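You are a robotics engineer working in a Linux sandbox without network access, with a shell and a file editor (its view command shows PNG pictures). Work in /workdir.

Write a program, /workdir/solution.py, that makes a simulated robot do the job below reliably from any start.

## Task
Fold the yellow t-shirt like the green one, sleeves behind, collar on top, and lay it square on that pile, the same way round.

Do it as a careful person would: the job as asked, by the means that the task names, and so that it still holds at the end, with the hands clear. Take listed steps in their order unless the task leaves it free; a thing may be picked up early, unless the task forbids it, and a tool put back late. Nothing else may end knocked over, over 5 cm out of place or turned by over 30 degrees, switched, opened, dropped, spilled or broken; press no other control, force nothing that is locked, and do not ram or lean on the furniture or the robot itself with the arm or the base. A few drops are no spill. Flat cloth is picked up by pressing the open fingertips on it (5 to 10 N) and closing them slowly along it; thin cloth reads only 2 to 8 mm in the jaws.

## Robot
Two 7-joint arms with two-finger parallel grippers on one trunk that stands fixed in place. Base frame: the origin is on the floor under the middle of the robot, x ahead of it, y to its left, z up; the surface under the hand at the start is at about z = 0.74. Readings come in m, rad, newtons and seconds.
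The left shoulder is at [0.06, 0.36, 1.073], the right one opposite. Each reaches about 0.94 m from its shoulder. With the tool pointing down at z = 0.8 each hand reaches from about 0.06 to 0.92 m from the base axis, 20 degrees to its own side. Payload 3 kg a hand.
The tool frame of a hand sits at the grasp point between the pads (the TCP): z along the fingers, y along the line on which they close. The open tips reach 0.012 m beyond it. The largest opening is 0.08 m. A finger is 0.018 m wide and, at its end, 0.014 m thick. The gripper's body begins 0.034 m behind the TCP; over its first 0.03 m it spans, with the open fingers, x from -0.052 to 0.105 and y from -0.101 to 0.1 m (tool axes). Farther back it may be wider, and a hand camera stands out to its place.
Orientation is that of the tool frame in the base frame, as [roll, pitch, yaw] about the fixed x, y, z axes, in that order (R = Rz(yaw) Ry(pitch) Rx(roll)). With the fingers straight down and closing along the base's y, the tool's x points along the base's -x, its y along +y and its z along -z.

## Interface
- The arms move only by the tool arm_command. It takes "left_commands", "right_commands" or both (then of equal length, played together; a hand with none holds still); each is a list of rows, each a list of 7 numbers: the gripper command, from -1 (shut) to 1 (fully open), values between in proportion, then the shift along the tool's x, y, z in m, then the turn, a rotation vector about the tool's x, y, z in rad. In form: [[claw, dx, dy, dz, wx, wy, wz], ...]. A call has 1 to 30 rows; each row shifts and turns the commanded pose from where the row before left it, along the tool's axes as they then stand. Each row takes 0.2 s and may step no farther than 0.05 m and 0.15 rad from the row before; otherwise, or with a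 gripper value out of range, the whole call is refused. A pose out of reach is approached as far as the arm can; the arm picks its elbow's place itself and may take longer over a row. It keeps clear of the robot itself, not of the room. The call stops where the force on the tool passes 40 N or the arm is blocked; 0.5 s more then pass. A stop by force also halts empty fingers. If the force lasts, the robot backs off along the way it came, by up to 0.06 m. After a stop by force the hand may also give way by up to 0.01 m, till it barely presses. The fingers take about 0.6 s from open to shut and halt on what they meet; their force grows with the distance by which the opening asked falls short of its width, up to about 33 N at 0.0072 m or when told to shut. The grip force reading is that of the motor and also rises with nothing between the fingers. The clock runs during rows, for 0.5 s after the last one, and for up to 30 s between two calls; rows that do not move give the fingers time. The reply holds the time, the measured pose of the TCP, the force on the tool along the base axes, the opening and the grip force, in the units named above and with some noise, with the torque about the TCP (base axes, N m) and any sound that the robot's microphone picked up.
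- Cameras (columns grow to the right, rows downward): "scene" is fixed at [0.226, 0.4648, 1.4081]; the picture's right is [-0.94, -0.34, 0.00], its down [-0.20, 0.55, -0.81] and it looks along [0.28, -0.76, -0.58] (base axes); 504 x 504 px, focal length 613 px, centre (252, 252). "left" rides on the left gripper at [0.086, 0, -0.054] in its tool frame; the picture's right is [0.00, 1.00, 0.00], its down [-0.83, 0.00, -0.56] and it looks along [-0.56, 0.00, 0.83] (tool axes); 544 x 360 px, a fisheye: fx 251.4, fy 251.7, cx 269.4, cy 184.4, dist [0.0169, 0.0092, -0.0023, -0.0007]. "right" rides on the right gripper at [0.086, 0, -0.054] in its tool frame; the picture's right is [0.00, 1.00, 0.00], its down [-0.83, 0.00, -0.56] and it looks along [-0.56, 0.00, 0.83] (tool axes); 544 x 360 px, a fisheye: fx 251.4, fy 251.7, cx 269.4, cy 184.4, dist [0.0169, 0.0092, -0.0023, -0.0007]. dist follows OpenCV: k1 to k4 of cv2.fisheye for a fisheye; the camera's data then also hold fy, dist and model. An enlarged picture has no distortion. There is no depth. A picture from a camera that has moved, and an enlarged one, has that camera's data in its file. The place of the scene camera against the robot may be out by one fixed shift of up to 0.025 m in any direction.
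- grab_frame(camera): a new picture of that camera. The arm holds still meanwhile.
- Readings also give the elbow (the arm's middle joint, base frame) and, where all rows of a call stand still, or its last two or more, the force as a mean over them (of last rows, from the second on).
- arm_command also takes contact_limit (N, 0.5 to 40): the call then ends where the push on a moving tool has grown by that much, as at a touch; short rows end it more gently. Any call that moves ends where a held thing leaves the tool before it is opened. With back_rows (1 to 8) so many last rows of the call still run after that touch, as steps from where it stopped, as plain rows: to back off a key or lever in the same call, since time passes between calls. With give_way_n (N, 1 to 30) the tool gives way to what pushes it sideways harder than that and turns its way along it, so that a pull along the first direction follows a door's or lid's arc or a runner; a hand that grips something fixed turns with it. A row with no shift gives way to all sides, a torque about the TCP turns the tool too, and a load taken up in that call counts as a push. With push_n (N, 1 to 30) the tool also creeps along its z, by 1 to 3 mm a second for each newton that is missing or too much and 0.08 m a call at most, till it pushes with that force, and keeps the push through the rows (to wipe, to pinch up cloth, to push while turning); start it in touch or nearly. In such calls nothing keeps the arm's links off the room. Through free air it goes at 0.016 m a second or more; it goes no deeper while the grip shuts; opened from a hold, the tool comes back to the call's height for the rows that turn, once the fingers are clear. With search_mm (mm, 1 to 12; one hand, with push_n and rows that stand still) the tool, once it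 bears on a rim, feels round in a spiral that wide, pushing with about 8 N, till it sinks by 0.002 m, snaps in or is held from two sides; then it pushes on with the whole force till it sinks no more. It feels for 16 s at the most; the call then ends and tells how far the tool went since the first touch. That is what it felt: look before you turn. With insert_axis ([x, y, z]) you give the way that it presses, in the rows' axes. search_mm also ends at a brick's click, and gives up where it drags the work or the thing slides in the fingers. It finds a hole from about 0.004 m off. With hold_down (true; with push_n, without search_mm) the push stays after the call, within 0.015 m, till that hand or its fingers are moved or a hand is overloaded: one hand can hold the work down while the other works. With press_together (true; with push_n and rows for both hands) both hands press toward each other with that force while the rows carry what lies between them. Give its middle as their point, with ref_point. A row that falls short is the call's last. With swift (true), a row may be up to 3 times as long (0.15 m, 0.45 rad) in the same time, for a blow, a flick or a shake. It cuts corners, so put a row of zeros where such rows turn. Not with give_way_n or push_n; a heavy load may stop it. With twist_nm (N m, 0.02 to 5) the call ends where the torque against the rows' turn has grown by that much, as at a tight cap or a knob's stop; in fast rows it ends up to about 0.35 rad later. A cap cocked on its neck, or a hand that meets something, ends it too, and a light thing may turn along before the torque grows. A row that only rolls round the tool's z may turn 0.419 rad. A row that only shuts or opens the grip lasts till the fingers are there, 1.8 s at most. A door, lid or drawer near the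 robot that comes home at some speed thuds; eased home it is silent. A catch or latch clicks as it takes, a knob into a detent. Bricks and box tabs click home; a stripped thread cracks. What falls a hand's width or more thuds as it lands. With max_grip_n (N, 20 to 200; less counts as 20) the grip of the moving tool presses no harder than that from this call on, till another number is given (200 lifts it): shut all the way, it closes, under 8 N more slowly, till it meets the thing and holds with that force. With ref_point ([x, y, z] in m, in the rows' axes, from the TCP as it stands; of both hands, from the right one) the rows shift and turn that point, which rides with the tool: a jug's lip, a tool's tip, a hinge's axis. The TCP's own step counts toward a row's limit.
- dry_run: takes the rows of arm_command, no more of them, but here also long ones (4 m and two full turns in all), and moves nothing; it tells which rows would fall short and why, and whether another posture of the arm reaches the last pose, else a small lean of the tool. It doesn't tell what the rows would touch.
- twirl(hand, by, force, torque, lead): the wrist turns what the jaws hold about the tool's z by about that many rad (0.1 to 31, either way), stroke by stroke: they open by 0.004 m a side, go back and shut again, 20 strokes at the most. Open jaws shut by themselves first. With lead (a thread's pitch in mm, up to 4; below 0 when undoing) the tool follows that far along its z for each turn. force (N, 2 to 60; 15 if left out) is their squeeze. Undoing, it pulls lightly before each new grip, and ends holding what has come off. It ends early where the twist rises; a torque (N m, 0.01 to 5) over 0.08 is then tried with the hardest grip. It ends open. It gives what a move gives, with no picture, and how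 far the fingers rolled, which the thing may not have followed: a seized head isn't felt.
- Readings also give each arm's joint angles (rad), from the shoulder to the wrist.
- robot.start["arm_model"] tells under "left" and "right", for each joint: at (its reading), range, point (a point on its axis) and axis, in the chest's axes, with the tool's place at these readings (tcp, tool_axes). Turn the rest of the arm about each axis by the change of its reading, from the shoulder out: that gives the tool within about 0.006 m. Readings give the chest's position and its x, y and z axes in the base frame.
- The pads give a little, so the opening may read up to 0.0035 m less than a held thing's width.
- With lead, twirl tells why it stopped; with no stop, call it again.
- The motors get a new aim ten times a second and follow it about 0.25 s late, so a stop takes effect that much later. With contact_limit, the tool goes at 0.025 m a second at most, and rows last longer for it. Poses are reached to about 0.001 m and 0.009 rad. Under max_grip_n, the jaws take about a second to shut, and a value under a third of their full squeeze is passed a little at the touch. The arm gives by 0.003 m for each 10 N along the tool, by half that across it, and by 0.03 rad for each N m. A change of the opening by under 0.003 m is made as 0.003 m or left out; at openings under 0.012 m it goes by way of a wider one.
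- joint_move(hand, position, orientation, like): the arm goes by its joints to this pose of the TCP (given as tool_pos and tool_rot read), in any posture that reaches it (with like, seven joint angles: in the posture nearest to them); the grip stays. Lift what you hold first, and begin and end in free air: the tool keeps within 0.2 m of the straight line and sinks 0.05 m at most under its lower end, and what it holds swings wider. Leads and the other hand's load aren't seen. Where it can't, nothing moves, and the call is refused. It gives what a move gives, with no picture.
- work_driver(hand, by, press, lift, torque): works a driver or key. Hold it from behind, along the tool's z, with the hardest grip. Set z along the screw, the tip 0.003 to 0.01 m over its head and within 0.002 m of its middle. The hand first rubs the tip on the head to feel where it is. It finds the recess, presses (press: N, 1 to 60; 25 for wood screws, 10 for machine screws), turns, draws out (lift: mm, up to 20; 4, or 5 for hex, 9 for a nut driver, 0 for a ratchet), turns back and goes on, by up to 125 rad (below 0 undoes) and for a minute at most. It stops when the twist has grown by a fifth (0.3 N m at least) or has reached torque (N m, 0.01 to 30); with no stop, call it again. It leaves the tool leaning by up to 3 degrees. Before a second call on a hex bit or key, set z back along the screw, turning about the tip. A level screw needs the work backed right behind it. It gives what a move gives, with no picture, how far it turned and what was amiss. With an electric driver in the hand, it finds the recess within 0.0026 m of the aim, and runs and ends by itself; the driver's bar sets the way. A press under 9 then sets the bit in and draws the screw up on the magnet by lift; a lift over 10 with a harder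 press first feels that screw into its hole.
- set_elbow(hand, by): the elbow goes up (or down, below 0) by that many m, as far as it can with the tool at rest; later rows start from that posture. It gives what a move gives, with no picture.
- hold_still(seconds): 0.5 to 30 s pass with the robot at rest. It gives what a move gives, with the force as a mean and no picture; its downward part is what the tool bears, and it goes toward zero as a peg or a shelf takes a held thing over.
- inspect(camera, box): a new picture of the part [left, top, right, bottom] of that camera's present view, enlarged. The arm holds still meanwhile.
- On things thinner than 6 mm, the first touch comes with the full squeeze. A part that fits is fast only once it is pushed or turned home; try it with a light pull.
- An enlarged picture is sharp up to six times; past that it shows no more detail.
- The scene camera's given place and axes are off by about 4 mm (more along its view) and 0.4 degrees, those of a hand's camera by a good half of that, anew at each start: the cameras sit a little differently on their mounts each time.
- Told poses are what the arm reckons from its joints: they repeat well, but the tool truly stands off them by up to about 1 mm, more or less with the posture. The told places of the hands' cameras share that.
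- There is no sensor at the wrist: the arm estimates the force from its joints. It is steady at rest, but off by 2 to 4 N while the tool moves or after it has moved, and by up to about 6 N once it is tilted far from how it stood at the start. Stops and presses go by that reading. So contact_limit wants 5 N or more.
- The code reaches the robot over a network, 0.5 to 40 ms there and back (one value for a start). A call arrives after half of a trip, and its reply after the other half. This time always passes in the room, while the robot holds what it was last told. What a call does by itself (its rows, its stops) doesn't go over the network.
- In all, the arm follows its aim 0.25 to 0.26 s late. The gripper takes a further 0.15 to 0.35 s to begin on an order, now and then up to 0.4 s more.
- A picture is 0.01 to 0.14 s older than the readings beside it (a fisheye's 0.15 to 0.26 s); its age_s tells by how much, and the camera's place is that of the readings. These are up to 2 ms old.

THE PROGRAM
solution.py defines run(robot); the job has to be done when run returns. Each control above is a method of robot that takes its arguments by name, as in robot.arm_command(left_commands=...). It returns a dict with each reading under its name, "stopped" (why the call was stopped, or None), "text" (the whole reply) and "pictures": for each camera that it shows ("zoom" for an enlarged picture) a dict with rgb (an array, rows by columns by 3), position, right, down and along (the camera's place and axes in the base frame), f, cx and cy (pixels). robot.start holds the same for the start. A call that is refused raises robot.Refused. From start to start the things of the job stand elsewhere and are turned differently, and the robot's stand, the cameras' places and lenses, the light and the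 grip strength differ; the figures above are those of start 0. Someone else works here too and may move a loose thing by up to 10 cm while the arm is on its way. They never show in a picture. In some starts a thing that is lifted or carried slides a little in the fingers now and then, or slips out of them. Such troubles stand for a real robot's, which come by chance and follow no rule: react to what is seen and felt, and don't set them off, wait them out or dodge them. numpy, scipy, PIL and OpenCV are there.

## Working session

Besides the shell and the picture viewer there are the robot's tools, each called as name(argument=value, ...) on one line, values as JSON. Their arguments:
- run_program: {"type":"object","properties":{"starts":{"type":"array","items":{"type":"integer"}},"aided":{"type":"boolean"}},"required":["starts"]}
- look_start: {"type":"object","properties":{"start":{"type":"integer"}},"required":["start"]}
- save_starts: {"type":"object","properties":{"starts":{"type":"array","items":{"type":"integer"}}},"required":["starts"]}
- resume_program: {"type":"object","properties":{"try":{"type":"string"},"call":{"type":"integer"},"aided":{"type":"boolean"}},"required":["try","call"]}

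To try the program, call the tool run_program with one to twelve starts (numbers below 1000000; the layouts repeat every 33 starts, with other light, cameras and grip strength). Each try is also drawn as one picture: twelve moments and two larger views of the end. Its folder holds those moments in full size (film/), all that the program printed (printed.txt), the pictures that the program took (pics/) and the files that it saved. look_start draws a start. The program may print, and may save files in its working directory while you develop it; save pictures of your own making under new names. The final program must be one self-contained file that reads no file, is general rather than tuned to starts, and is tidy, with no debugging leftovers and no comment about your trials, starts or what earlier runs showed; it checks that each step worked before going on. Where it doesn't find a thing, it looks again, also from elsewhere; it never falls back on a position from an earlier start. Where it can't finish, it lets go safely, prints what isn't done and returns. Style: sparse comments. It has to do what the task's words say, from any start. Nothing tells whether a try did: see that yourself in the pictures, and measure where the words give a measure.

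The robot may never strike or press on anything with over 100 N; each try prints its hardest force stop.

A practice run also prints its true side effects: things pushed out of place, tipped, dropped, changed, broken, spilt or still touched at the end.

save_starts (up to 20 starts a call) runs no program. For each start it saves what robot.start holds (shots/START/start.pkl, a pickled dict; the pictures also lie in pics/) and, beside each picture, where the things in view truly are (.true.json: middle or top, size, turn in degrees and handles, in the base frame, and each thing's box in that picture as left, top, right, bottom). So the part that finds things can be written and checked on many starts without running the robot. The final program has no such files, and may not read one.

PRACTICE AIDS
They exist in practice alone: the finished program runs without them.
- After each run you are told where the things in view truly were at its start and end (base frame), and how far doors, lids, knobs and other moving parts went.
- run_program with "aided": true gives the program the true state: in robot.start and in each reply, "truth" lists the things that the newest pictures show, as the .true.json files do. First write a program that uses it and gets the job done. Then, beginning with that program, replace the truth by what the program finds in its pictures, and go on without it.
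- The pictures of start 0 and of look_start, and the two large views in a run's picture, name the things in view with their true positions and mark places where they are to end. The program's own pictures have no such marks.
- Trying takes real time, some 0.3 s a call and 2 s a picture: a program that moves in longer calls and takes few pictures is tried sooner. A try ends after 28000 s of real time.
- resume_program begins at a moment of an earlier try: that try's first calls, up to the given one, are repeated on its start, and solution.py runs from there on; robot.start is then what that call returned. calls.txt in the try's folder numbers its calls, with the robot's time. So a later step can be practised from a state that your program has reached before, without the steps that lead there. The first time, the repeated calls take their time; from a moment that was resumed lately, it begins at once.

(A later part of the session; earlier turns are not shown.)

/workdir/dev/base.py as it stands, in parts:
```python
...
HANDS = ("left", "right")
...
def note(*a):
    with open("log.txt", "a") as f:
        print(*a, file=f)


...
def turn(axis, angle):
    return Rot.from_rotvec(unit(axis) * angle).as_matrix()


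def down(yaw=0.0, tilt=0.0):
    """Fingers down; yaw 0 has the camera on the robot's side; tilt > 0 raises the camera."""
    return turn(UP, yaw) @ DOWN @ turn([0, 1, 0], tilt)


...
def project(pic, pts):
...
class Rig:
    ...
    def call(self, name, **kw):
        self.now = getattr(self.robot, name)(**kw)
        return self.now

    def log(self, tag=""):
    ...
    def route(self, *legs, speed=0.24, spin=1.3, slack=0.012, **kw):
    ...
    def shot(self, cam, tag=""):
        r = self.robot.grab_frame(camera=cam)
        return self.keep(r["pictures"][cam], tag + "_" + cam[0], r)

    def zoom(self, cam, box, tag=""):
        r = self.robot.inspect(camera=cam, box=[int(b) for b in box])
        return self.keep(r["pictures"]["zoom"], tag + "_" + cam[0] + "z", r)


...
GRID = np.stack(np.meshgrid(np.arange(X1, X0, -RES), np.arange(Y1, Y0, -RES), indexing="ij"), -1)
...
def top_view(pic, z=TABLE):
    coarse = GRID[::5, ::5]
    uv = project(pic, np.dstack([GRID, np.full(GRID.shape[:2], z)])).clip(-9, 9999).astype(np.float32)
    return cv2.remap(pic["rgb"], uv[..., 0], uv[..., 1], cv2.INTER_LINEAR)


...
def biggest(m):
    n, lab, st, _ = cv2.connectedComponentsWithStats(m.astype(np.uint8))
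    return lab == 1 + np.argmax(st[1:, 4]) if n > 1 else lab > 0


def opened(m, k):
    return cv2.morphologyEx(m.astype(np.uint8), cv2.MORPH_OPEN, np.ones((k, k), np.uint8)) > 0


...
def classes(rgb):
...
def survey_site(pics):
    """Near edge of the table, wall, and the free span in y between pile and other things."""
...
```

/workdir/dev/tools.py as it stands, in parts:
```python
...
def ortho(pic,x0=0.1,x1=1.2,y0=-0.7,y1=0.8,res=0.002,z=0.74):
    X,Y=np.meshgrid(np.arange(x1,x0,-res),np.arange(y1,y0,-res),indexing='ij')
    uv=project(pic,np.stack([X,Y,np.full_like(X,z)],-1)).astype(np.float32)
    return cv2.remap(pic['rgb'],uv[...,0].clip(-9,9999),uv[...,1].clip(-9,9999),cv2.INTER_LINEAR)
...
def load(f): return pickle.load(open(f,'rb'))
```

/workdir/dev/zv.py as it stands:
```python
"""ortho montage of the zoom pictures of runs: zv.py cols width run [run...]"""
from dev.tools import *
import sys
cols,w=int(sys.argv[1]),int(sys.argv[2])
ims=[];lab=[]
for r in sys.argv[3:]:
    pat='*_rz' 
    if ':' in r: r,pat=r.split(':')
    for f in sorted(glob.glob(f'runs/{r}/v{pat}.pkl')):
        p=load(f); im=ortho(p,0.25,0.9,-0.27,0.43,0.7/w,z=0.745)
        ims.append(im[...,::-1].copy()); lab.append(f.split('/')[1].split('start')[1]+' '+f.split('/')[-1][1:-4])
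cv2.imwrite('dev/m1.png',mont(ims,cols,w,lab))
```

```bash
cd /workdir; python3 dev/zv.py 6 260 006_start2 006_start3 006_start4 006_start5 006_start6 006_start9 006_start10 006_start11 006_start13 006_start16 006_start25 006_start28; for s in 4 9 10 13 28; do echo == $s; grep -v "dry\|^     \[" runs/006_start$s/log.txt | grep "var\|length\|gap\|truth" | cut -c1-200 | head -14; done
```

```text
== 4
var 1
    truth [[0.556, -0.036, 0.741], [0.558, 0.023, 0.742], [0.543, -0.015, 0.762], [0.626, -0.038, 0.741]] neck [0.617, 0.026, 0.742] open 0.21
    truth [[0.556, -0.036, 0.742], [0.556, 0.023, 0.742], [0.536, -0.002, 0.754], [0.626, -0.038, 0.741]] neck [0.604, 0.03, 0.742] open 0.2
    truth [[0.561, -0.015, 0.742], [0.425, 0.106, 0.742], [0.432, 0.348, 0.741], [0.493, 0.131, 0.741]] neck [0.479, 0.355, 0.742] open 0.38
length 0.4120394277250667
    truth [[0.558, -0.016, 0.742], [0.425, 0.106, 0.742], [0.428, 0.343, 0.741], [0.493, 0.131, 0.741]] neck [0.473, 0.354, 0.741] open 0.4
    truth [[0.564, -0.016, 0.748], [0.425, 0.106, 0.742], [0.428, 0.343, 0.741], [0.493, 0.131, 0.741]] neck [0.473, 0.354, 0.741] open 0.38
    truth [[0.499, 0.374, 0.767], [0.337, 0.221, 0.742], [0.516, 0.047, 0.741], [0.387, 0.138, 0.751]] neck [0.521, 0.017, 0.758] open 0.42
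length 0.40214973579501506
    truth [[0.465, 0.408, 0.773], [0.337, 0.221, 0.742], [0.516, 0.047, 0.741], [0.387, 0.138, 0.751]] neck [0.522, 0.016, 0.755] open 0.43
    truth [[0.465, 0.409, 0.772], [0.337, 0.221, 0.742], [0.523, 0.043, 0.741], [0.387, 0.138, 0.751]] neck [0.538, 0.017, 0.756] open 0.42
    truth [[0.574, 0.041, 0.743], [0.473, 0.138, 0.742], [0.488, 0.356, 0.76], [0.407, 0.167, 0.756]] neck [0.446, 0.389, 0.749] open 0.34
length 0.361771212232262
    truth [[0.574, 0.041, 0.743], [0.473, 0.138, 0.742], [0.481, 0.358, 0.773], [0.406, 0.167, 0.756]] neck [0.444, 0.388, 0.742] open 0.34
== 9
var 0
    truth [[0.495, -0.084, 0.742], [0.503, -0.025, 0.742], [0.485, -0.063, 0.763], [0.565, -0.092, 0.742]] neck [0.562, -0.029, 0.742] open 0.21
    truth [[0.494, -0.084, 0.742], [0.507, -0.029, 0.742], [0.488, -0.065, 0.763], [0.562, -0.097, 0.741]] neck [0.569, -0.036, 0.742] open 0.2
    truth [[0.435, 0.184, 0.755], [0.433, 0.146, 0.743], [0.545, 0.13, 0.743], [0.454, 0.317, 0.793]] neck [0.524, 0.282, 0.768] open 0.34
length 0.22374943575347886
    truth [[0.434, 0.184, 0.755], [0.433, 0.146, 0.743], [0.546, 0.13, 0.742], [0.467, 0.29, 0.794]] neck [0.529, 0.282, 0.768] open 0.35
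    truth [[0.434, 0.184, 0.755], [0.433, 0.146, 0.743], [0.546, 0.133, 0.759], [0.467, 0.29, 0.794]] neck [0.529, 0.28, 0.768] open 0.33
    truth [[0.439, 0.011, 0.741], [0.433, 0.089, 0.755], [0.48, 0.328, 0.777], [0.472, -0.051, 0.741]] neck [0.57, 0.174, 0.745] open 0.37
length 0.41024482933975004
    truth [[0.439, 0.011, 0.741], [0.433, 0.088, 0.755], [0.493, 0.343, 0.784], [0.469, -0.05, 0.741]] neck [0.57, 0.173, 0.744] open 0.37
    truth [[0.439, 0.012, 0.741], [0.433, 0.088, 0.755], [0.496, 0.339, 0.782], [0.466, -0.05, 0.741]] neck [0.57, 0.169, 0.746] open 0.36
    truth [[0.419, 0.124, 0.742], [0.508, -0.062, 0.755], [0.497, 0.003, 0.753], [0.478, 0.342, 0.76]] neck [0.587, 0.199, 0.742] open 0.39
length 0.4035086120518378
    truth [[0.419, 0.124, 0.742], [0.507, -0.063, 0.754], [0.497, 0.002, 0.753], [0.452, 0.365, 0.767]] neck [0.587, 0.199, 0.742] open 0.41
== 10
var 1
    truth [[0.441, -0.075, 0.742], [0.431, -0.017, 0.742], [0.424, -0.058, 0.763], [0.51, -0.064, 0.741]] neck [0.488, -0.003, 0.743] open 0.21
    truth [[0.441, -0.075, 0.741], [0.43, -0.017, 0.742], [0.42, -0.054, 0.76], [0.51, -0.064, 0.741]] neck [0.488, 0.0, 0.743] open 0.2
    truth [[0.575, 0.012, 0.742], [0.49, 0.083, 0.753], [0.436, 0.314, 0.742], [0.482, 0.143, 0.741]] neck [0.451, 0.352, 0.742] open 0.33
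length 0.40370543716923163
    truth [[0.575, 0.011, 0.742], [0.49, 0.083, 0.752], [0.436, 0.313, 0.742], [0.482, 0.143, 0.741]] neck [0.451, 0.352, 0.742] open 0.33
    truth [[0.568, 0.009, 0.742], [0.5, 0.081, 0.757], [0.436, 0.312, 0.742], [0.483, 0.143, 0.741]] neck [0.451, 0.352, 0.742] open 0.31
    truth [[0.476, 0.386, 0.759], [0.529, 0.198, 0.763], [0.431, -0.033, 0.752], [0.526, 0.106, 0.756]] neck [0.484, 0.015, 0.748] open 0.38
length 0.4344292002156401
    truth [[0.476, 0.385, 0.759], [0.529, 0.198, 0.763], [0.432, -0.035, 0.748], [0.526, 0.106, 0.756]] neck [0.484, 0.015, 0.748] open 0.38
    truth [[0.476, 0.385, 0.759], [0.529, 0.198, 0.763], [0.423, -0.027, 0.748], [0.525, 0.106, 0.756]] neck [0.481, 0.018, 0.759] open 0.36
gap 0.4174526320434452
    truth [[0.386, 0.322, 1.077], [0.452, 0.144, 1.004], [0.392, -0.099, 1.082], [0.438, 0.049, 0.993]] neck [0.412, -0.04, 1.039] open 0.26
    truth [[0.718, 0.32, 0.755], [0.721, 0.142, 0.742], [0.721, -0.101, 0.76], [0.682, 0.051, 0.741]] neck [0.712, -0.039, 0.742] open 0.26
== 13
var 1
    truth [[0.47, -0.145, 0.742], [0.502, -0.096, 0.742], [0.47, -0.121, 0.763], [0.529, -0.183, 0.741]] neck [0.554, -0.124, 0.742] open 0.21
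    truth [[0.47, -0.145, 0.742], [0.5, -0.094, 0.742], [0.468, -0.106, 0.754], [0.528, -0.183, 0.741]] neck [0.539, -0.114, 0.741] open 0.19
    truth [[0.444, -0.078, 0.753], [0.396, 0.092, 0.745], [0.429, 0.286, 0.741], [0.48, 0.082, 0.742]] neck [0.484, 0.295, 0.742] open 0.34
length 0.4195435853400701
    truth [[0.444, -0.078, 0.752], [0.396, 0.092, 0.745], [0.427, 0.286, 0.741], [0.48, 0.082, 0.742]] neck [0.485, 0.296, 0.742] open 0.36
    truth [[0.443, -0.078, 0.755], [0.396, 0.092, 0.745], [0.427, 0.286, 0.741], [0.48, 0.082, 0.742]] neck [0.485, 0.296, 0.742] open 0.35
    truth [[0.483, 0.321, 0.773], [0.511, 0.105, 0.759], [0.451, -0.086, 0.749], [0.578, 0.07, 0.761]] neck [0.532, -0.025, 0.751] open 0.4
length 0.4305288375939534
    truth [[0.483, 0.321, 0.773], [0.511, 0.105, 0.759], [0.451, -0.086, 0.749], [0.578, 0.07, 0.761]] neck [0.532, -0.025, 0.751] open 0.4
    truth [[0.483, 0.321, 0.773], [0.51, 0.105, 0.757], [0.452, -0.082, 0.756], [0.578, 0.07, 0.761]] neck [0.529, -0.023, 0.752] open 0.38
gap 0.41274415804466574
    truth [[0.393, 0.261, 1.09], [0.424, 0.053, 1.031], [0.391, -0.147, 1.088], [0.447, 0.03, 0.932]] neck [0.433, -0.075, 0.989] open 0.23
    truth [[0.721, 0.263, 0.767], [0.719, 0.059, 0.741], [0.721, -0.147, 0.768], [0.599, 0.038, 0.743]] neck [0.657, -0.075, 0.742] open 0.29
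== 28
var 1
    truth [[0.578, -0.04, 0.742], [0.607, 0.012, 0.742], [0.576, -0.015, 0.762], [0.639, -0.074, 0.741]] neck [0.66, -0.013, 0.742] open 0.21
    truth [[0.578, -0.04, 0.742], [0.606, 0.012, 0.742], [0.576, -0.004, 0.756], [0.639, -0.074, 0.741]] neck [0.651, -0.006, 0.742] open 0.19
    truth [[0.577, -0.005, 0.742], [0.485, 0.172, 0.748], [0.504, 0.35, 0.741], [0.561, 0.162, 0.741]] neck [0.538, 0.362, 0.747] open 0.34
length 0.4092006842614031
    truth [[0.577, -0.006, 0.743], [0.485, 0.172, 0.748], [0.502, 0.349, 0.741], [0.561, 0.162, 0.741]] neck [0.537, 0.362, 0.747] open 0.35
    truth [[0.576, -0.012, 0.746], [0.484, 0.172, 0.748], [0.502, 0.349, 0.741], [0.561, 0.162, 0.741]] neck [0.537, 0.361, 0.747] open 0.34
    truth [[0.545, 0.378, 0.765], [0.429, 0.231, 0.742], [0.578, -0.01, 0.744], [0.455, 0.143, 0.756]] neck [0.614, 0.04, 0.746] open 0.48
length 0.41686928406875984
    truth [[0.504, 0.458, 0.751], [0.429, 0.231, 0.742], [0.578, -0.01, 0.744], [0.455, 0.143, 0.756]] neck [0.614, 0.04, 0.746] open 0.5
    truth [[0.505, 0.458, 0.752], [0.429, 0.231, 0.742], [0.591, -0.011, 0.75], [0.455, 0.143, 0.756]] neck [0.626, 0.043, 0.746] open 0.48
    truth [[0.542, 0.029, 0.752], [0.505, 0.111, 0.747], [0.544, 0.351, 0.773], [0.459, 0.18, 0.741]] neck [0.515, 0.427, 0.758] open 0.39
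length 0.368533919741454
    truth [[0.541, 0.031, 0.752], [0.505, 0.112, 0.746], [0.544, 0.349, 0.771], [0.459, 0.181, 0.741]] neck [0.509, 0.437, 0.745] open 0.4
```

View /workdir/dev/m1.png

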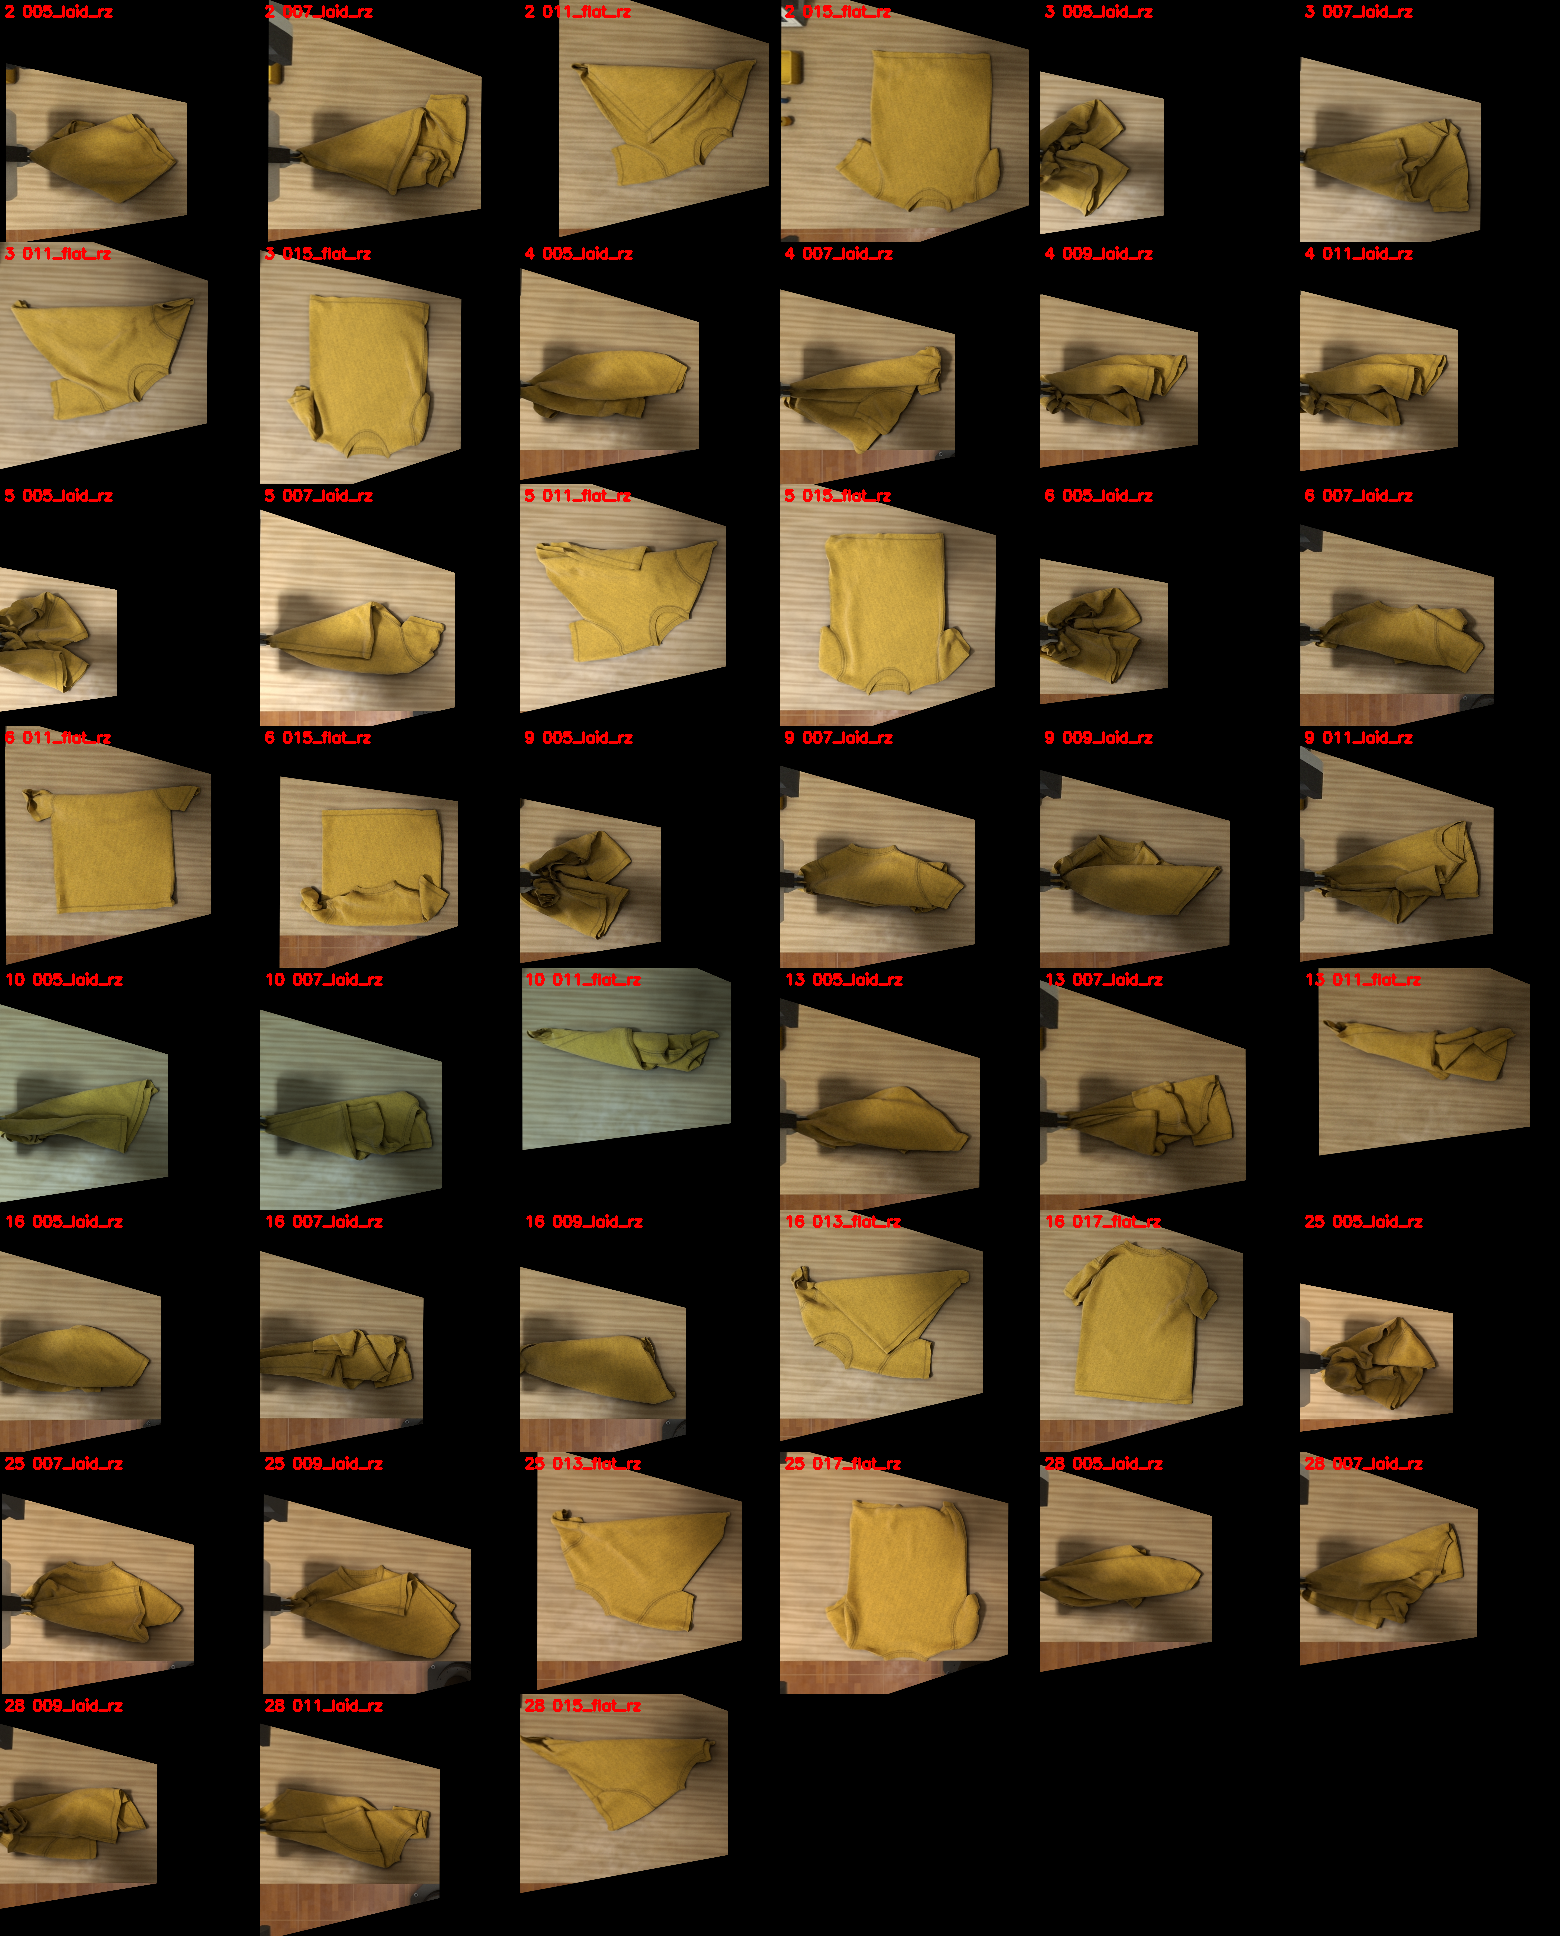

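```bash
cd /workdir; python3 dev/zv.py 4 400 007_start2 008_start25 011_start2; grep -v "dry\|^     \[\|truth" runs/007_start2/log.txt | cut -c1-200 | head -40
```

```text
{'edge': 0.29, 'wall': -0.644, 'low': -0.305, 'high': 0.36, 'clear': 0.568}
flat t=63.6/15 | l [0.548 0.196 1.17 ] F[-1.3, 0.2, 1.3] w0.0801 | r [ 0.549 -0.144  1.172] F[-0.5, 1.1, 0.6] w0.0801 el -0.34
fit 0.2813877463340759 cover 0.6604458268532919 front True {1: array([[0.11869314, 0.2305202 ],
       [0.38864101, 0.10445243]])}
pinch near t=67.9/31 | l [0.697 0.249 0.757] F[-1.3, -0.6, 2.4] w0.04 | r [0.418 0.145 0.756] F[0.8, 0.2, 1.7] w0.04 el -0.16
pinch shut t=79.6/117 | l [0.698 0.248 0.756] F[-0.4, -0.8, 5.7] w0.0045 | r [0.42  0.146 0.755] F[0.8, -0.5, 4.8] w0.0045 el -0.16
slip 0.03
hung t=84.0/141 | l [0.822 0.204 1.116] F[-1.2, -0.6, -0.2] w0.0045 | r [ 0.823 -0.072  1.242] F[1.5, 0.5, -2.0] w0.0042 el -0.28
laid t=88.0/161 | l [0.46  0.204 0.763] F[1.6, -0.6, -0.2] w0.0045 | r [ 0.332 -0.069  0.765] F[0.6, 1.7, -0.1] w0.0045 el -0.24
flat t=92.1/178 | l [0.549 0.199 1.171] F[0.8, 1.4, -1.2] w0.0798 | r [ 0.552 -0.142  1.169] F[-1.1, 1.5, 0.7] w0.0801 el -0.34
fit 0.42504769563674927 cover 0.9190731031485154 front True {1: array([[0.10129507, 0.22453793],
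       [0.38958037, 0.12034935]]), -1: array([[ 0.1186166 , -0.23522214],
       [ 0.39988738, -0.14548831]])}
pinch near t=95.8/183 | l [0.714 0.207 0.757] F[-1.0, -0.3, 1.3] w0.0398 | r [ 0.789 -0.08   0.756] F[-0.8, 0.6, 1.1] w0.04 el -0.25
pinch shut t=106.1/225 | l [0.714 0.206 0.754] F[-2.8, 0.1, 5.9] w0.0025 | r [ 0.79  -0.079  0.755] F[-2.4, 0.2, 6.2] w0.0048 el -0.25
slip 0.03
hung t=108.9/239 | l [0.822 0.215 1.161] F[-1.0, -0.9, 0.9] w0.0025 | r [ 0.82  -0.07   1.249] F[-0.2, -1.7, -0.4] w0.0045 el -0.27
laid t=113.0/259 | l [0.417 0.214 0.764] F[0.8, 0.3, 0.9] w0.0025 | r [ 0.331 -0.07   0.762] F[0.2, 0.8, 0.3] w0.0045 el -0.23
folded t=116.4/277 | l [0.484 0.214 0.772] F[0.6, 1.2, 2.0] w0.0025 | r [ 0.577 -0.07   0.772] F[-1.3, 0.6, 2.7] w0.0042 el -0.25
one t=120.2/294 | l [0.581 0.198 1.17 ] F[0.7, 0.0, 0.1] w0.0801 | r [ 0.58  -0.142  1.169] F[0.1, 0.3, -0.7] w0.0801 el -0.33
one 0.29864081740379333 0.49744585156440735
pinch near t=123.6/299 | l [0.69  0.206 0.756] F[-0.2, 0.5, 1.3] w0.04 | r [ 0.757 -0.086  0.756] F[0.0, -0.4, 2.7] w0.04 el -0.25
pinch shut t=130.9/349 | l [0.69  0.206 0.754] F[-0.1, 0.3, 6.6] w0.0039 | r [ 0.757 -0.086  0.755] F[-1.0, 1.0, 6.2] w0.0045 el -0.25
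folded t=134.4/388 | l [0.594 0.208 0.77 ] F[-0.2, -0.3, 1.3] w0.0036 | r [ 0.52  -0.084  0.771] F[1.3, -0.1, 1.0] w0.0045 el -0.19
strip t=138.6/418 | l [0.55  0.197 1.17 ] F[0.4, -0.8, 2.5] w0.0801 | r [ 0.55  -0.142  1.169] F[-0.7, 0.1, -0.1] w0.0801 el -0.34
strip 0.5388827919960022 [ 0.52707043 -0.19322991] 1.5065589561740933
```

View /workdir/dev/m1.png

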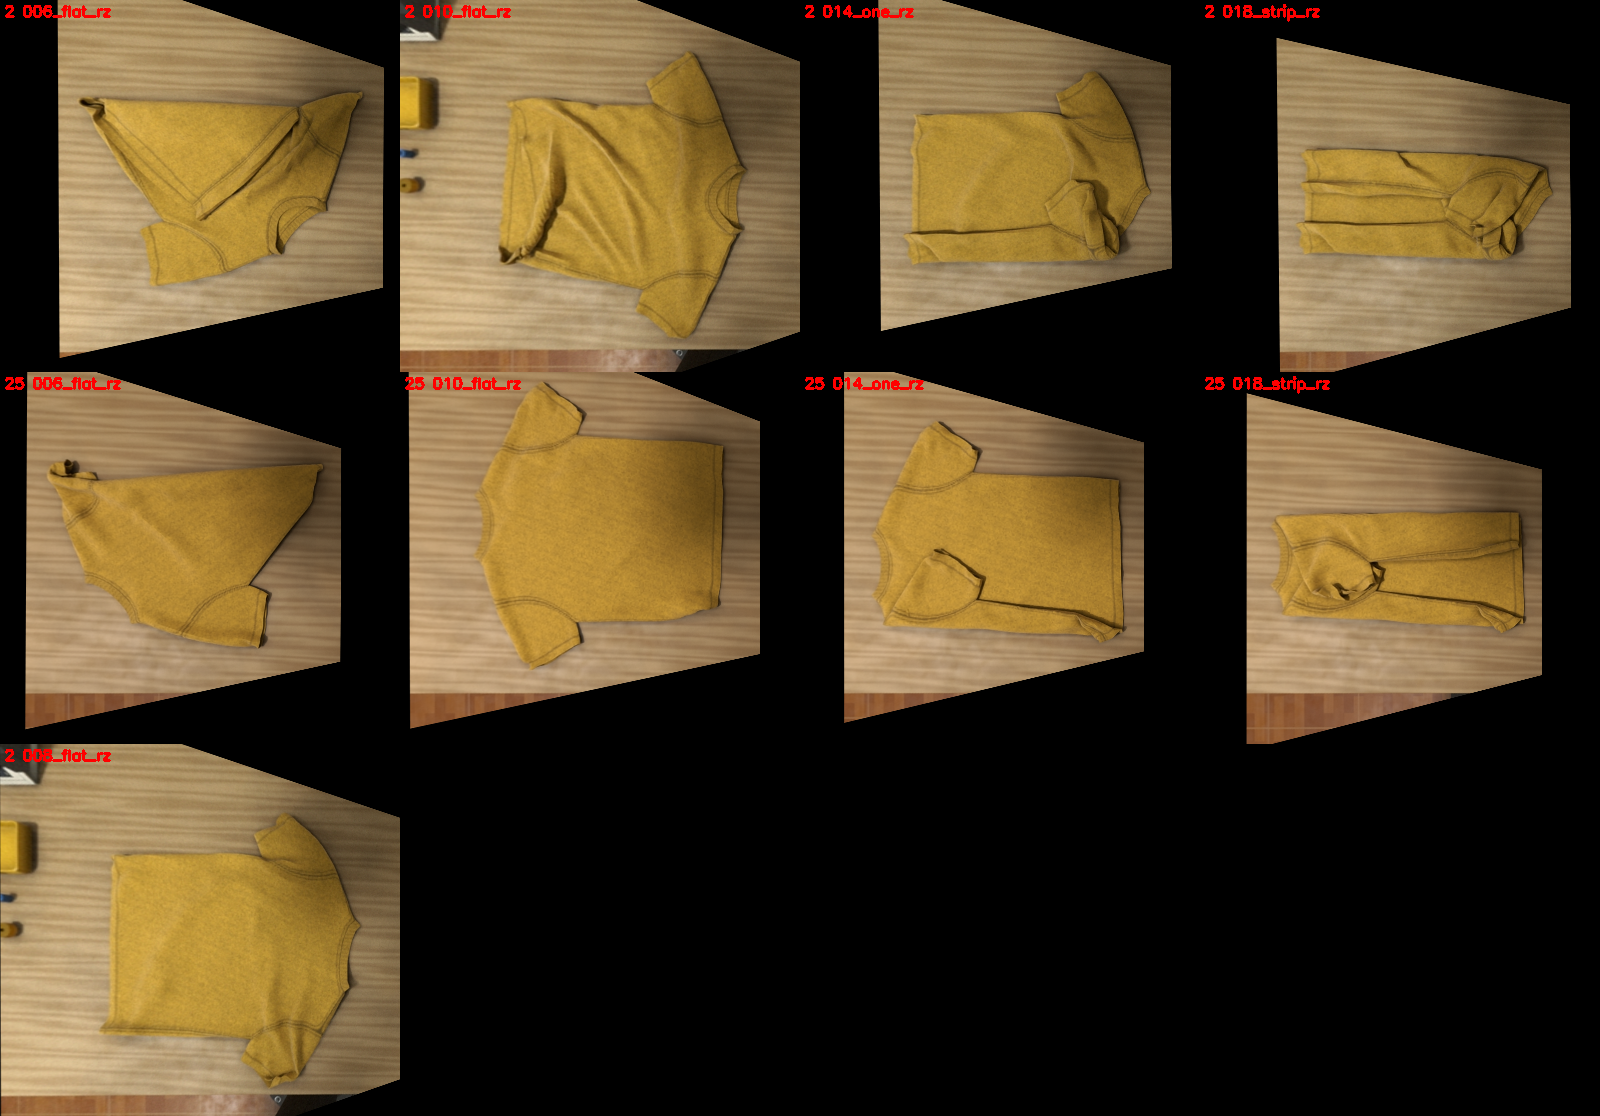

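```bash
cd /workdir; cat > dev/pk.py <<'EOF'
"""packet close-up: pk.py cx cy z files..."""
from dev.tools import *
import sys
cx,cy,z=map(float,sys.argv[1:4]); ims=[]
for f in sys.argv[4:]:
    im=ortho(load(f),cx-0.16,cx+0.16,cy-0.16,cy+0.16,0.0006,z)[...,::-1].copy()
    a,b=int(0.0945/0.0006),int(0.1145/0.0006); c=im.shape[0]//2
    cv2.rectangle(im,(c-a,c-b),(c+a,c+b),(255,0,0),1); ims.append(im)
cv2.imwrite('dev/m1.png',np.hstack(ims))
EOF
python3 -m dev.pk 0.575 -0.018 0.755 runs/017_start25/v012_end_lz.pkl runs/017_start25/v013_end_rz.pkl; cp dev/m1.png dev/m2.png; python3 -m dev.pk 0.519 -0.384 0.78 runs/013_start25/v006_pile_rz.pkl; python3 -c "
import cv2,numpy as np
cv2.imwrite('dev/m1.png',np.hstack([cv2.imread('dev/m2.png'),cv2.imread('dev/m1.png')]))"
```

```text
(no output)
```

View /workdir/dev/m1.png

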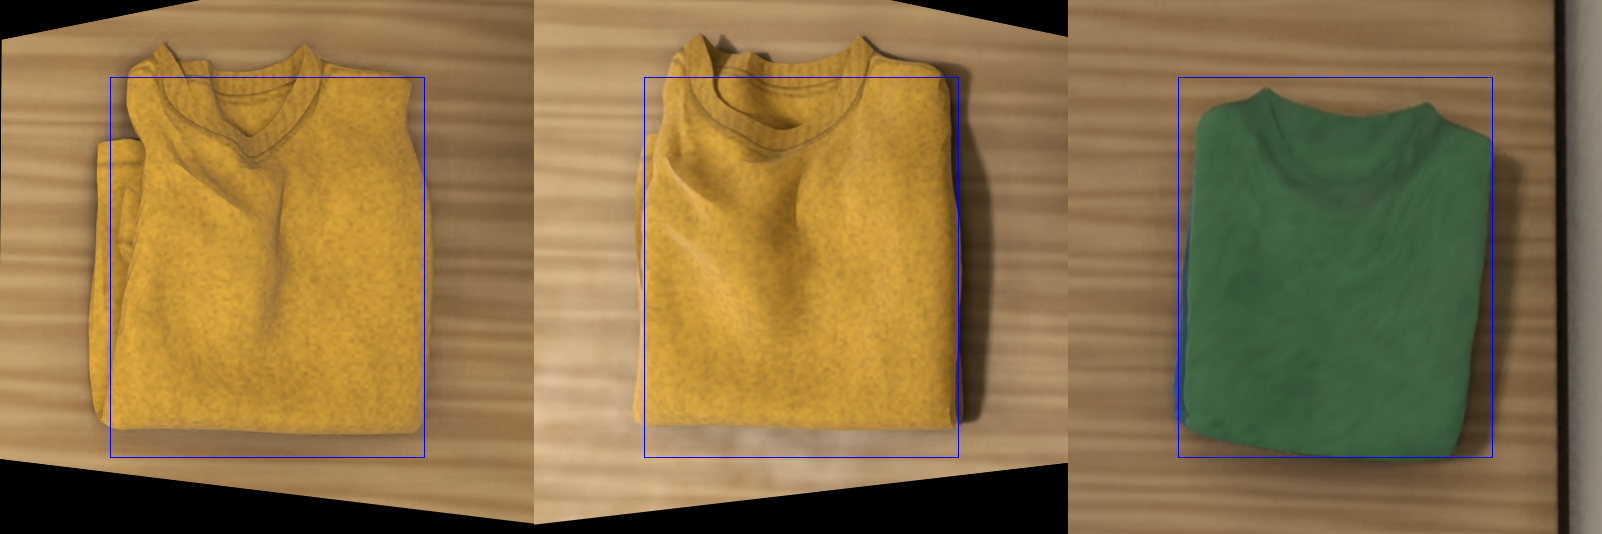

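```bash
cd /workdir; python3 -c "
from dev.tools import *
for f in ['runs/017_start25/v013_end_rz.pkl','runs/008_start25/v018_strip_rz.pkl','runs/008_start25/v014_one_rz.pkl','runs/008_start25/v010_flat_rz.pkl','runs/013_start25/v004_packet_rz.pkl']:
    print([t for t in load(f)['truth'] if 'yellow' in t['name']])
"; cat runs/014_start8/log.txt | cut -c1-220 | head -40; ls runs/014_start8; grep -h "^{'edge" runs/*/log.txt | sort -u | wc -l
```

```text
[{'name': 'yellow t-shirt', 'centre': [0.584, -0.014, 0.754], 'corners': [[0.487, 0.08, 0.754], [0.481, -0.112, 0.751], [0.692, -0.103, 0.758], [0.701, 0.061, 0.745]], 'top_z': 0.785, 'own_corners': [[0.655, 0.013, 0.745], [0.641, -0.075, 0.746], [0.616, -0.009, 0.761], [0.593, 0.069, 0.75]], 'lies_open': 0.29, 'neck': [0.702, 0.0, 0.742]}]
   dry {'stopped': None, 'text': 'every row is in reach', 'every row is in reach': ''}
before t=1.3/3 | l [0.381 0.3   1.25 ] F[4.2, 0.1, 1.7] w0.0799 | r [ 0.38  -0.28   1.199] F[0.5, -0.6, -0.4] w0.0799 el -0.36
    truth [[0.633, 0.003, 0.741], [0.633, 0.062, 0.742], [0.62, 0.022, 0.763], [0.703, 0.003, 0.741]] neck [0.692, 0.065, 0.743] open 0.21
    {}
calls.txt
film
film.png
log.txt
pics
printed.txt
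solution.py
14Traceback (most recent call last):
  File "<string>", line 4, in <module>
    print([t for t in load(f)['truth'] if 'yellow' in t['name']])
                      ~~~~~~~^^^^^^^^^
TypeError: 'NoneType' object is not iterable
```

View /workdir/runs/014_start8/film.png

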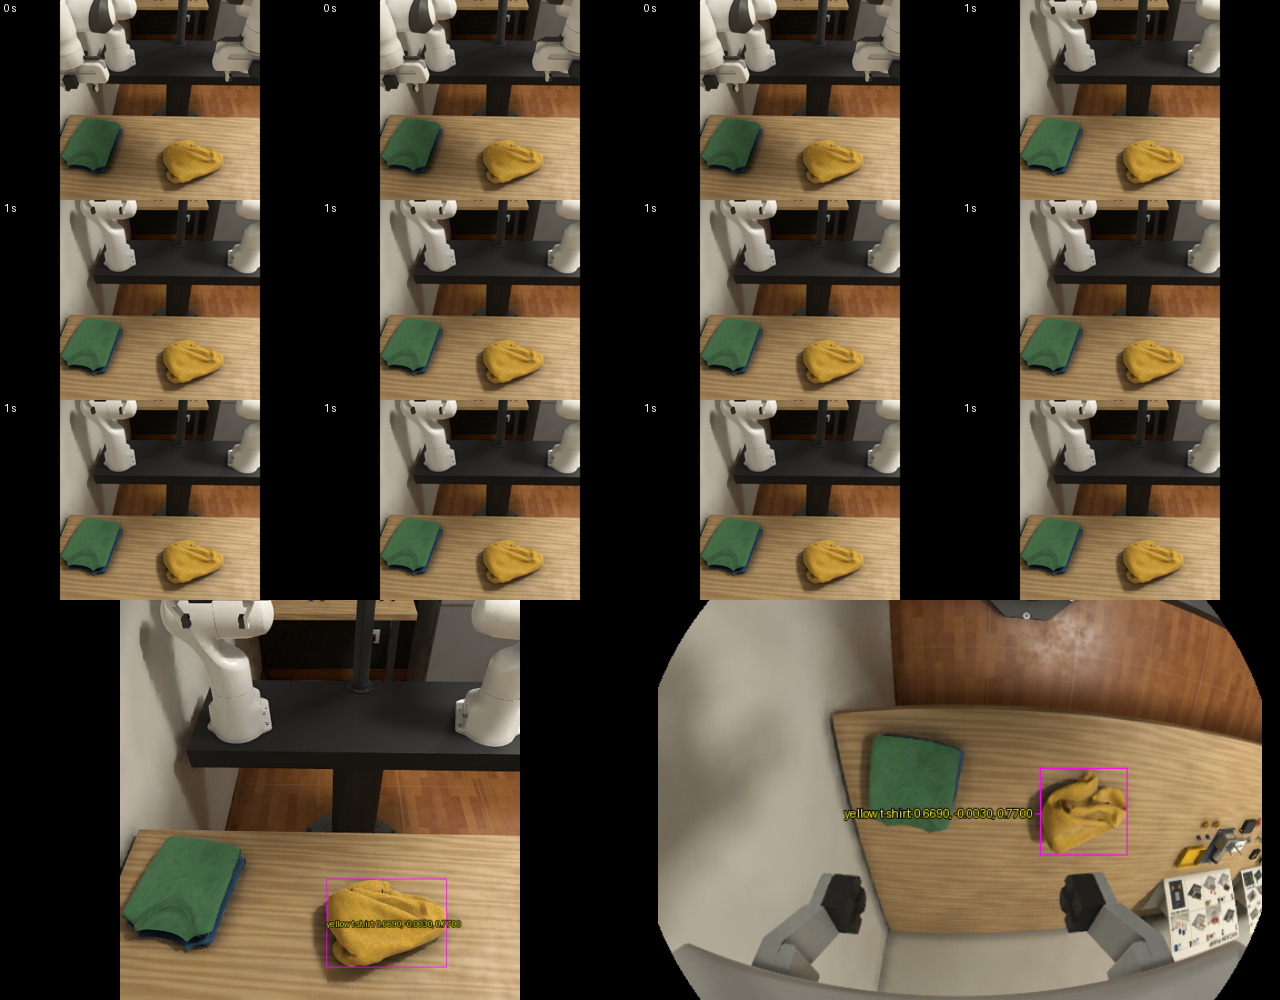

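```bash
cd /workdir; cat > dev/kin.py <<'EOF'
from dev.tools import *
from scipy.optimize import least_squares
M=load('shots/25/start.pkl')['arm_model']
def fk(h,q):
    m=M[h]; R=np.eye(3); t=np.zeros(3); P=[];A=[]
    for a,p,d in zip(np.array(m['axis']),np.array(m['point']),np.array(q)-m['at']):
        P.append(R@p+t+[0,0,1.073]);A.append(R@a)
        S=turn(a,d); t=t+R@(p-S@p); R=R@S
    return np.array(P),np.array(A),R@m['tcp']+t+[0,0,1.073],R@np.array(m['tool_axes']).T
def ik(h,p,R,ey,q0=None):
    lo,hi=np.array(M[h]['range']).T
    def f(q):
        P,A,t,S=fk(h,q)
        return np.r_[10*(t-p),2*Rot.from_matrix(S.T@R).as_rotvec(),P[3,1]-ey,0.002*q]
    r=least_squares(f,q0 if q0 is not None else [0.3,0.3,0.1,2,0,1,0],bounds=(lo+0.05,hi-0.05))
    return r.x,np.abs(r.fun[:6]).max()
def wall(q):
    P,A,t,S=fk('right',q)
    el=min(P[3,1]+s*0.06*A[3,1] for s in (1,-1))-0.06
    bul=(P[5]-0.085*A[5])[1]-0.047
    l7=min((t-k*S[:,2])[1] for k in (0.12,0.3))-0.05
    return np.round([el,bul,l7],3)
if __name__=='__main__':
    for px in (0.45,0.55,0.7):
      for tilt in (0,-0.14,-0.25):
        for ey in (-0.36,-0.26,-0.16,-0.1):
            q,e=ik('right',[px,-0.495,0.767],down(-np.pi/2,tilt),ey)
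            print(px,tilt,ey,np.round(q,2),round(e,3),np.round(fk('right',q)[0][3],2),wall(q))
EOF
python3 -m dev.kin
```

```text
0.45 0 -0.36 [ 0.14  0.39 -0.34  2.6   0.65  0.21  0.76] 0.0 [ 0.25 -0.36  1.34] [-0.479 -0.536 -0.545]
0.45 0 -0.26 [ 0.71  0.59 -0.83  2.53  1.19  0.46  0.4 ] 0.0 [ 0.27 -0.26  1.3 ] [-0.375 -0.494 -0.545]
0.45 0 -0.16 [ 1.04  0.94 -1.12  2.5   1.48  0.82  0.29] 0.0 [ 0.26 -0.16  1.23] [-0.261 -0.482 -0.545]
0.45 0 -0.1 [ 1.19  1.29 -1.25  2.5   1.66  1.15  0.29] 0.0 [ 0.25 -0.1   1.14] [-0.182 -0.482 -0.545]
0.45 -0.14 -0.36 [ 0.16  0.39 -0.4   2.66  0.12  0.09  1.25] 0.0 [ 0.25 -0.36  1.34] [-0.478 -0.566 -0.528]
0.45 -0.14 -0.26 [ 0.7   0.58 -0.75  2.57  1.06  0.27  0.56] 0.0 [ 0.27 -0.26  1.31] [-0.376 -0.484 -0.528]
0.45 -0.14 -0.16 [ 1.05  0.89 -1.05  2.52  1.42  0.61  0.38] 0.0 [ 0.26 -0.16  1.24] [-0.263 -0.463 -0.528]
0.45 -0.14 -0.1 [ 1.22  1.19 -1.18  2.52  1.6   0.91  0.36] 0.0 [ 0.24 -0.1   1.16] [-0.187 -0.461 -0.528]
0.45 -0.25 -0.36 [ 0.21  0.41 -0.52  2.65 -0.54  0.08  1.84] 0.0 [ 0.26 -0.36  1.34] [-0.477 -0.593 -0.515]
0.45 -0.25 -0.26 [ 0.68  0.57 -0.7   2.61  0.85  0.14  0.79] 0.0 [ 0.27 -0.26  1.31] [-0.376 -0.489 -0.515]
0.45 -0.25 -0.16 [ 1.05  0.87 -0.98  2.54  1.36  0.46  0.47] 0.0 [ 0.25 -0.16  1.24] [-0.265 -0.452 -0.515]
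0.45 -0.25 -0.1 [ 1.23  1.14 -1.12  2.53  1.54  0.74  0.43] 0.0 [ 0.23 -0.1   1.17] [-0.19  -0.447 -0.515]
0.55 0 -0.36 [ 0.11  0.53 -0.32  2.31  0.46  0.36  0.97] 0.0 [ 0.29 -0.36  1.31] [-0.478 -0.563 -0.545]
0.55 0 -0.26 [ 0.62  0.73 -0.79  2.25  1.02  0.58  0.61] 0.0 [ 0.3  -0.26  1.27] [-0.373 -0.519 -0.545]
0.55 0 -0.16 [ 0.95  1.12 -1.14  2.21  1.42  0.97  0.45] 0.0 [ 0.3  -0.16  1.18] [-0.254 -0.5   -0.545]
0.55 0 -0.1 [ 1.13  1.67 -1.38  2.21  1.76  1.47  0.46] 0.001 [ 0.27 -0.11  1.03] [-0.172 -0.501 -0.545]
0.55 -0.14 -0.36 [ 0.12  0.52 -0.32  2.35  0.08  0.27  1.33] 0.0 [ 0.29 -0.36  1.31] [-0.478 -0.574 -0.528]
0.55 -0.14 -0.26 [ 0.62  0.7  -0.73  2.29  0.83  0.42  0.8 ] 0.0 [ 0.3  -0.26  1.27] [-0.374 -0.513 -0.528]
0.55 -0.14 -0.16 [ 0.96  1.06 -1.07  2.24  1.31  0.76  0.55] 0.0 [ 0.29 -0.16  1.19] [-0.258 -0.483 -0.528]
0.55 -0.14 -0.1 [ 1.17  1.57 -1.31  2.23  1.66  1.24  0.51] 0.0 [ 0.26 -0.1   1.05] [-0.167 -0.479 -0.528]
0.55 -0.25 -0.36 [ 0.13  0.52 -0.35  2.35 -0.29  0.26  1.67] 0.0 [ 0.29 -0.36  1.31] [-0.478 -0.581 -0.515]
0.55 -0.25 -0.26 [ 0.61  0.69 -0.7   2.33  0.6   0.31  1.02] 0.0 [ 0.3  -0.26  1.28] [-0.375 -0.516 -0.515]
0.55 -0.25 -0.16 [ 0.96  1.02 -1.02  2.26  1.2   0.62  0.66] 0.0 [ 0.28 -0.16  1.2 ] [-0.26  -0.474 -0.515]
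0.55 -0.25 -0.1 [ 1.16  1.43 -1.23  2.23  1.52  1.    0.57] 0.0 [ 0.26 -0.1   1.09] [-0.176 -0.464 -0.515]
0.7 0 -0.36 [ 0.09  0.81 -0.32  1.75  0.38  0.64  1.13] 0.0 [ 0.34 -0.36  1.23] [-0.478 -0.581 -0.545]
0.7 0 -0.26 [ 0.53  1.06 -0.85  1.69  1.    0.89  0.81] 0.0 [ 0.35 -0.26  1.18] [-0.365 -0.543 -0.545]
0.7 0 -0.16 [ 0.81  1.68 -1.44  1.67  1.69  1.45  0.7 ] 0.002 [ 0.34 -0.19  1.03] [-0.25  -0.529 -0.545]
0.7 0 -0.1 [ 0.81  1.68 -1.44  1.67  1.69  1.45  0.7 ] 0.006 [ 0.33 -0.19  1.03] [-0.249 -0.529 -0.544]
0.7 -0.14 -0.36 [ 0.08  0.79 -0.28  1.78  0.11  0.57  1.36] 0.0 [ 0.34 -0.36  1.24] [-0.478 -0.577 -0.528]
0.7 -0.14 -0.26 [ 0.53  1.01 -0.78  1.74  0.79  0.73  0.96] 0.0 [ 0.35 -0.26  1.19] [-0.368 -0.533 -0.528]
0.7 -0.14 -0.16 [ 0.86  1.68 -1.42  1.68  1.6   1.33  0.75] 0.001 [ 0.33 -0.18  1.03] [-0.237 -0.507 -0.528]
0.7 -0.14 -0.1 [ 0.87  1.68 -1.42  1.69  1.6   1.32  0.75] 0.005 [ 0.32 -0.17  1.03] [-0.236 -0.506 -0.528]
0.7 -0.25 -0.36 [ 0.08  0.79 -0.27  1.79 -0.12  0.55  1.56] 0.0 [ 0.34 -0.36  1.24] [-0.479 -0.572 -0.515]
0.7 -0.25 -0.26 [ 0.52  0.99 -0.74  1.76  0.6   0.64  1.12] 0.0 [ 0.35 -0.26  1.2 ] [-0.37  -0.527 -0.515]
0.7 -0.25 -0.16 [ 0.9   1.68 -1.39  1.69  1.52  1.23  0.8 ] 0.0 [ 0.32 -0.17  1.02] [-0.228 -0.491 -0.515]
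0.7 -0.25 -0.1 [ 0.9   1.68 -1.39  1.7   1.52  1.23  0.8 ] 0.004 [ 0.32 -0.17  1.02] [-0.227 -0.49  -0.515]
```

```bash
cd /workdir; cat > dev/e11.py <<'EOF'


def body(g):
    g.route({"left": ([0.38, 0.12, 1.25], down()), "right": ([0.42, -0.26, 1.2], down())}, speed=0.45, spin=2)
    g.log("site")
    pics = [g.shot(h, "site") for h in HANDS]
    S = survey_site(pics)
    green = biggest(opened(np.any([classes(top_view(p, 0.778))[2] for p in pics], 0), 5))
    c = GRID[green].mean(0)
    note(S, c)
    p, R = np.array([min(c[0], 0.68), max(c[1] + 0.05, S["wall"] + 0.2), 1.06]), down(-np.pi / 2)
    g.call("joint_move", hand="right", position=p.tolist(), orientation=Rot.from_matrix(R).as_euler("xyz").tolist(), like=[0.8, 0.4, -0.8, 2.0, 0.5, 1.0, 1.2])
    g.aim["right"] = R
    g.log("pile")
    note(g.now["right_joint angles"], g.now["right_elbow"])
    pic = g.shot("right", "pile")
    uv = project(pic, np.array([[c[0] + a, c[1] + b, 0.76] for a in (-0.18, 0.18) for b in (-0.27, 0.17)]))
    g.zoom("right", np.clip([*uv.min(0), *uv.max(0)], 0, [544, 360, 544, 360]), "pile")


def run(robot):
    g = Rig(robot)
    try:
        body(g)
        print("done")
    except Trouble as e:
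        print("trouble", e)
EOF
cat dev/base.py dev/vis.py dev/e11.py > solution.py; python3 -c "
from dev.kin import *
for x in (0.42,0.55,0.68):
    q,e=ik('right',[x,-0.32,1.06],down(-np.pi/2),-0.22); print(np.round(q,2),e,wall(q))
q,e=ik('right',[0.33,-0.3,1.15],down(0),-0.3,[0,-0.9,0,2.6,0,1.4,0]); print(np.round(q,2),e,wall(q))
"
```

```text
[-0.64 -0.73  0.69  2.63  0.48  1.17  1.28] 2.639050741826132e-06 [-0.334 -0.423 -0.37 ]
[-1.24 -0.48  1.21  2.25  0.5   1.13  1.27] 4.276461684302172e-06 [-0.334 -0.422 -0.37 ]
[ 1.12  0.58 -1.28  1.77  0.59  1.25  1.26] 5.2751973900200255e-06 [-0.331 -0.421 -0.37 ]
[-0.17 -0.97  0.28  2.63  0.23  1.47 -0.04] 4.343746064505716e-06 [-0.418 -0.429 -0.35 ]
```

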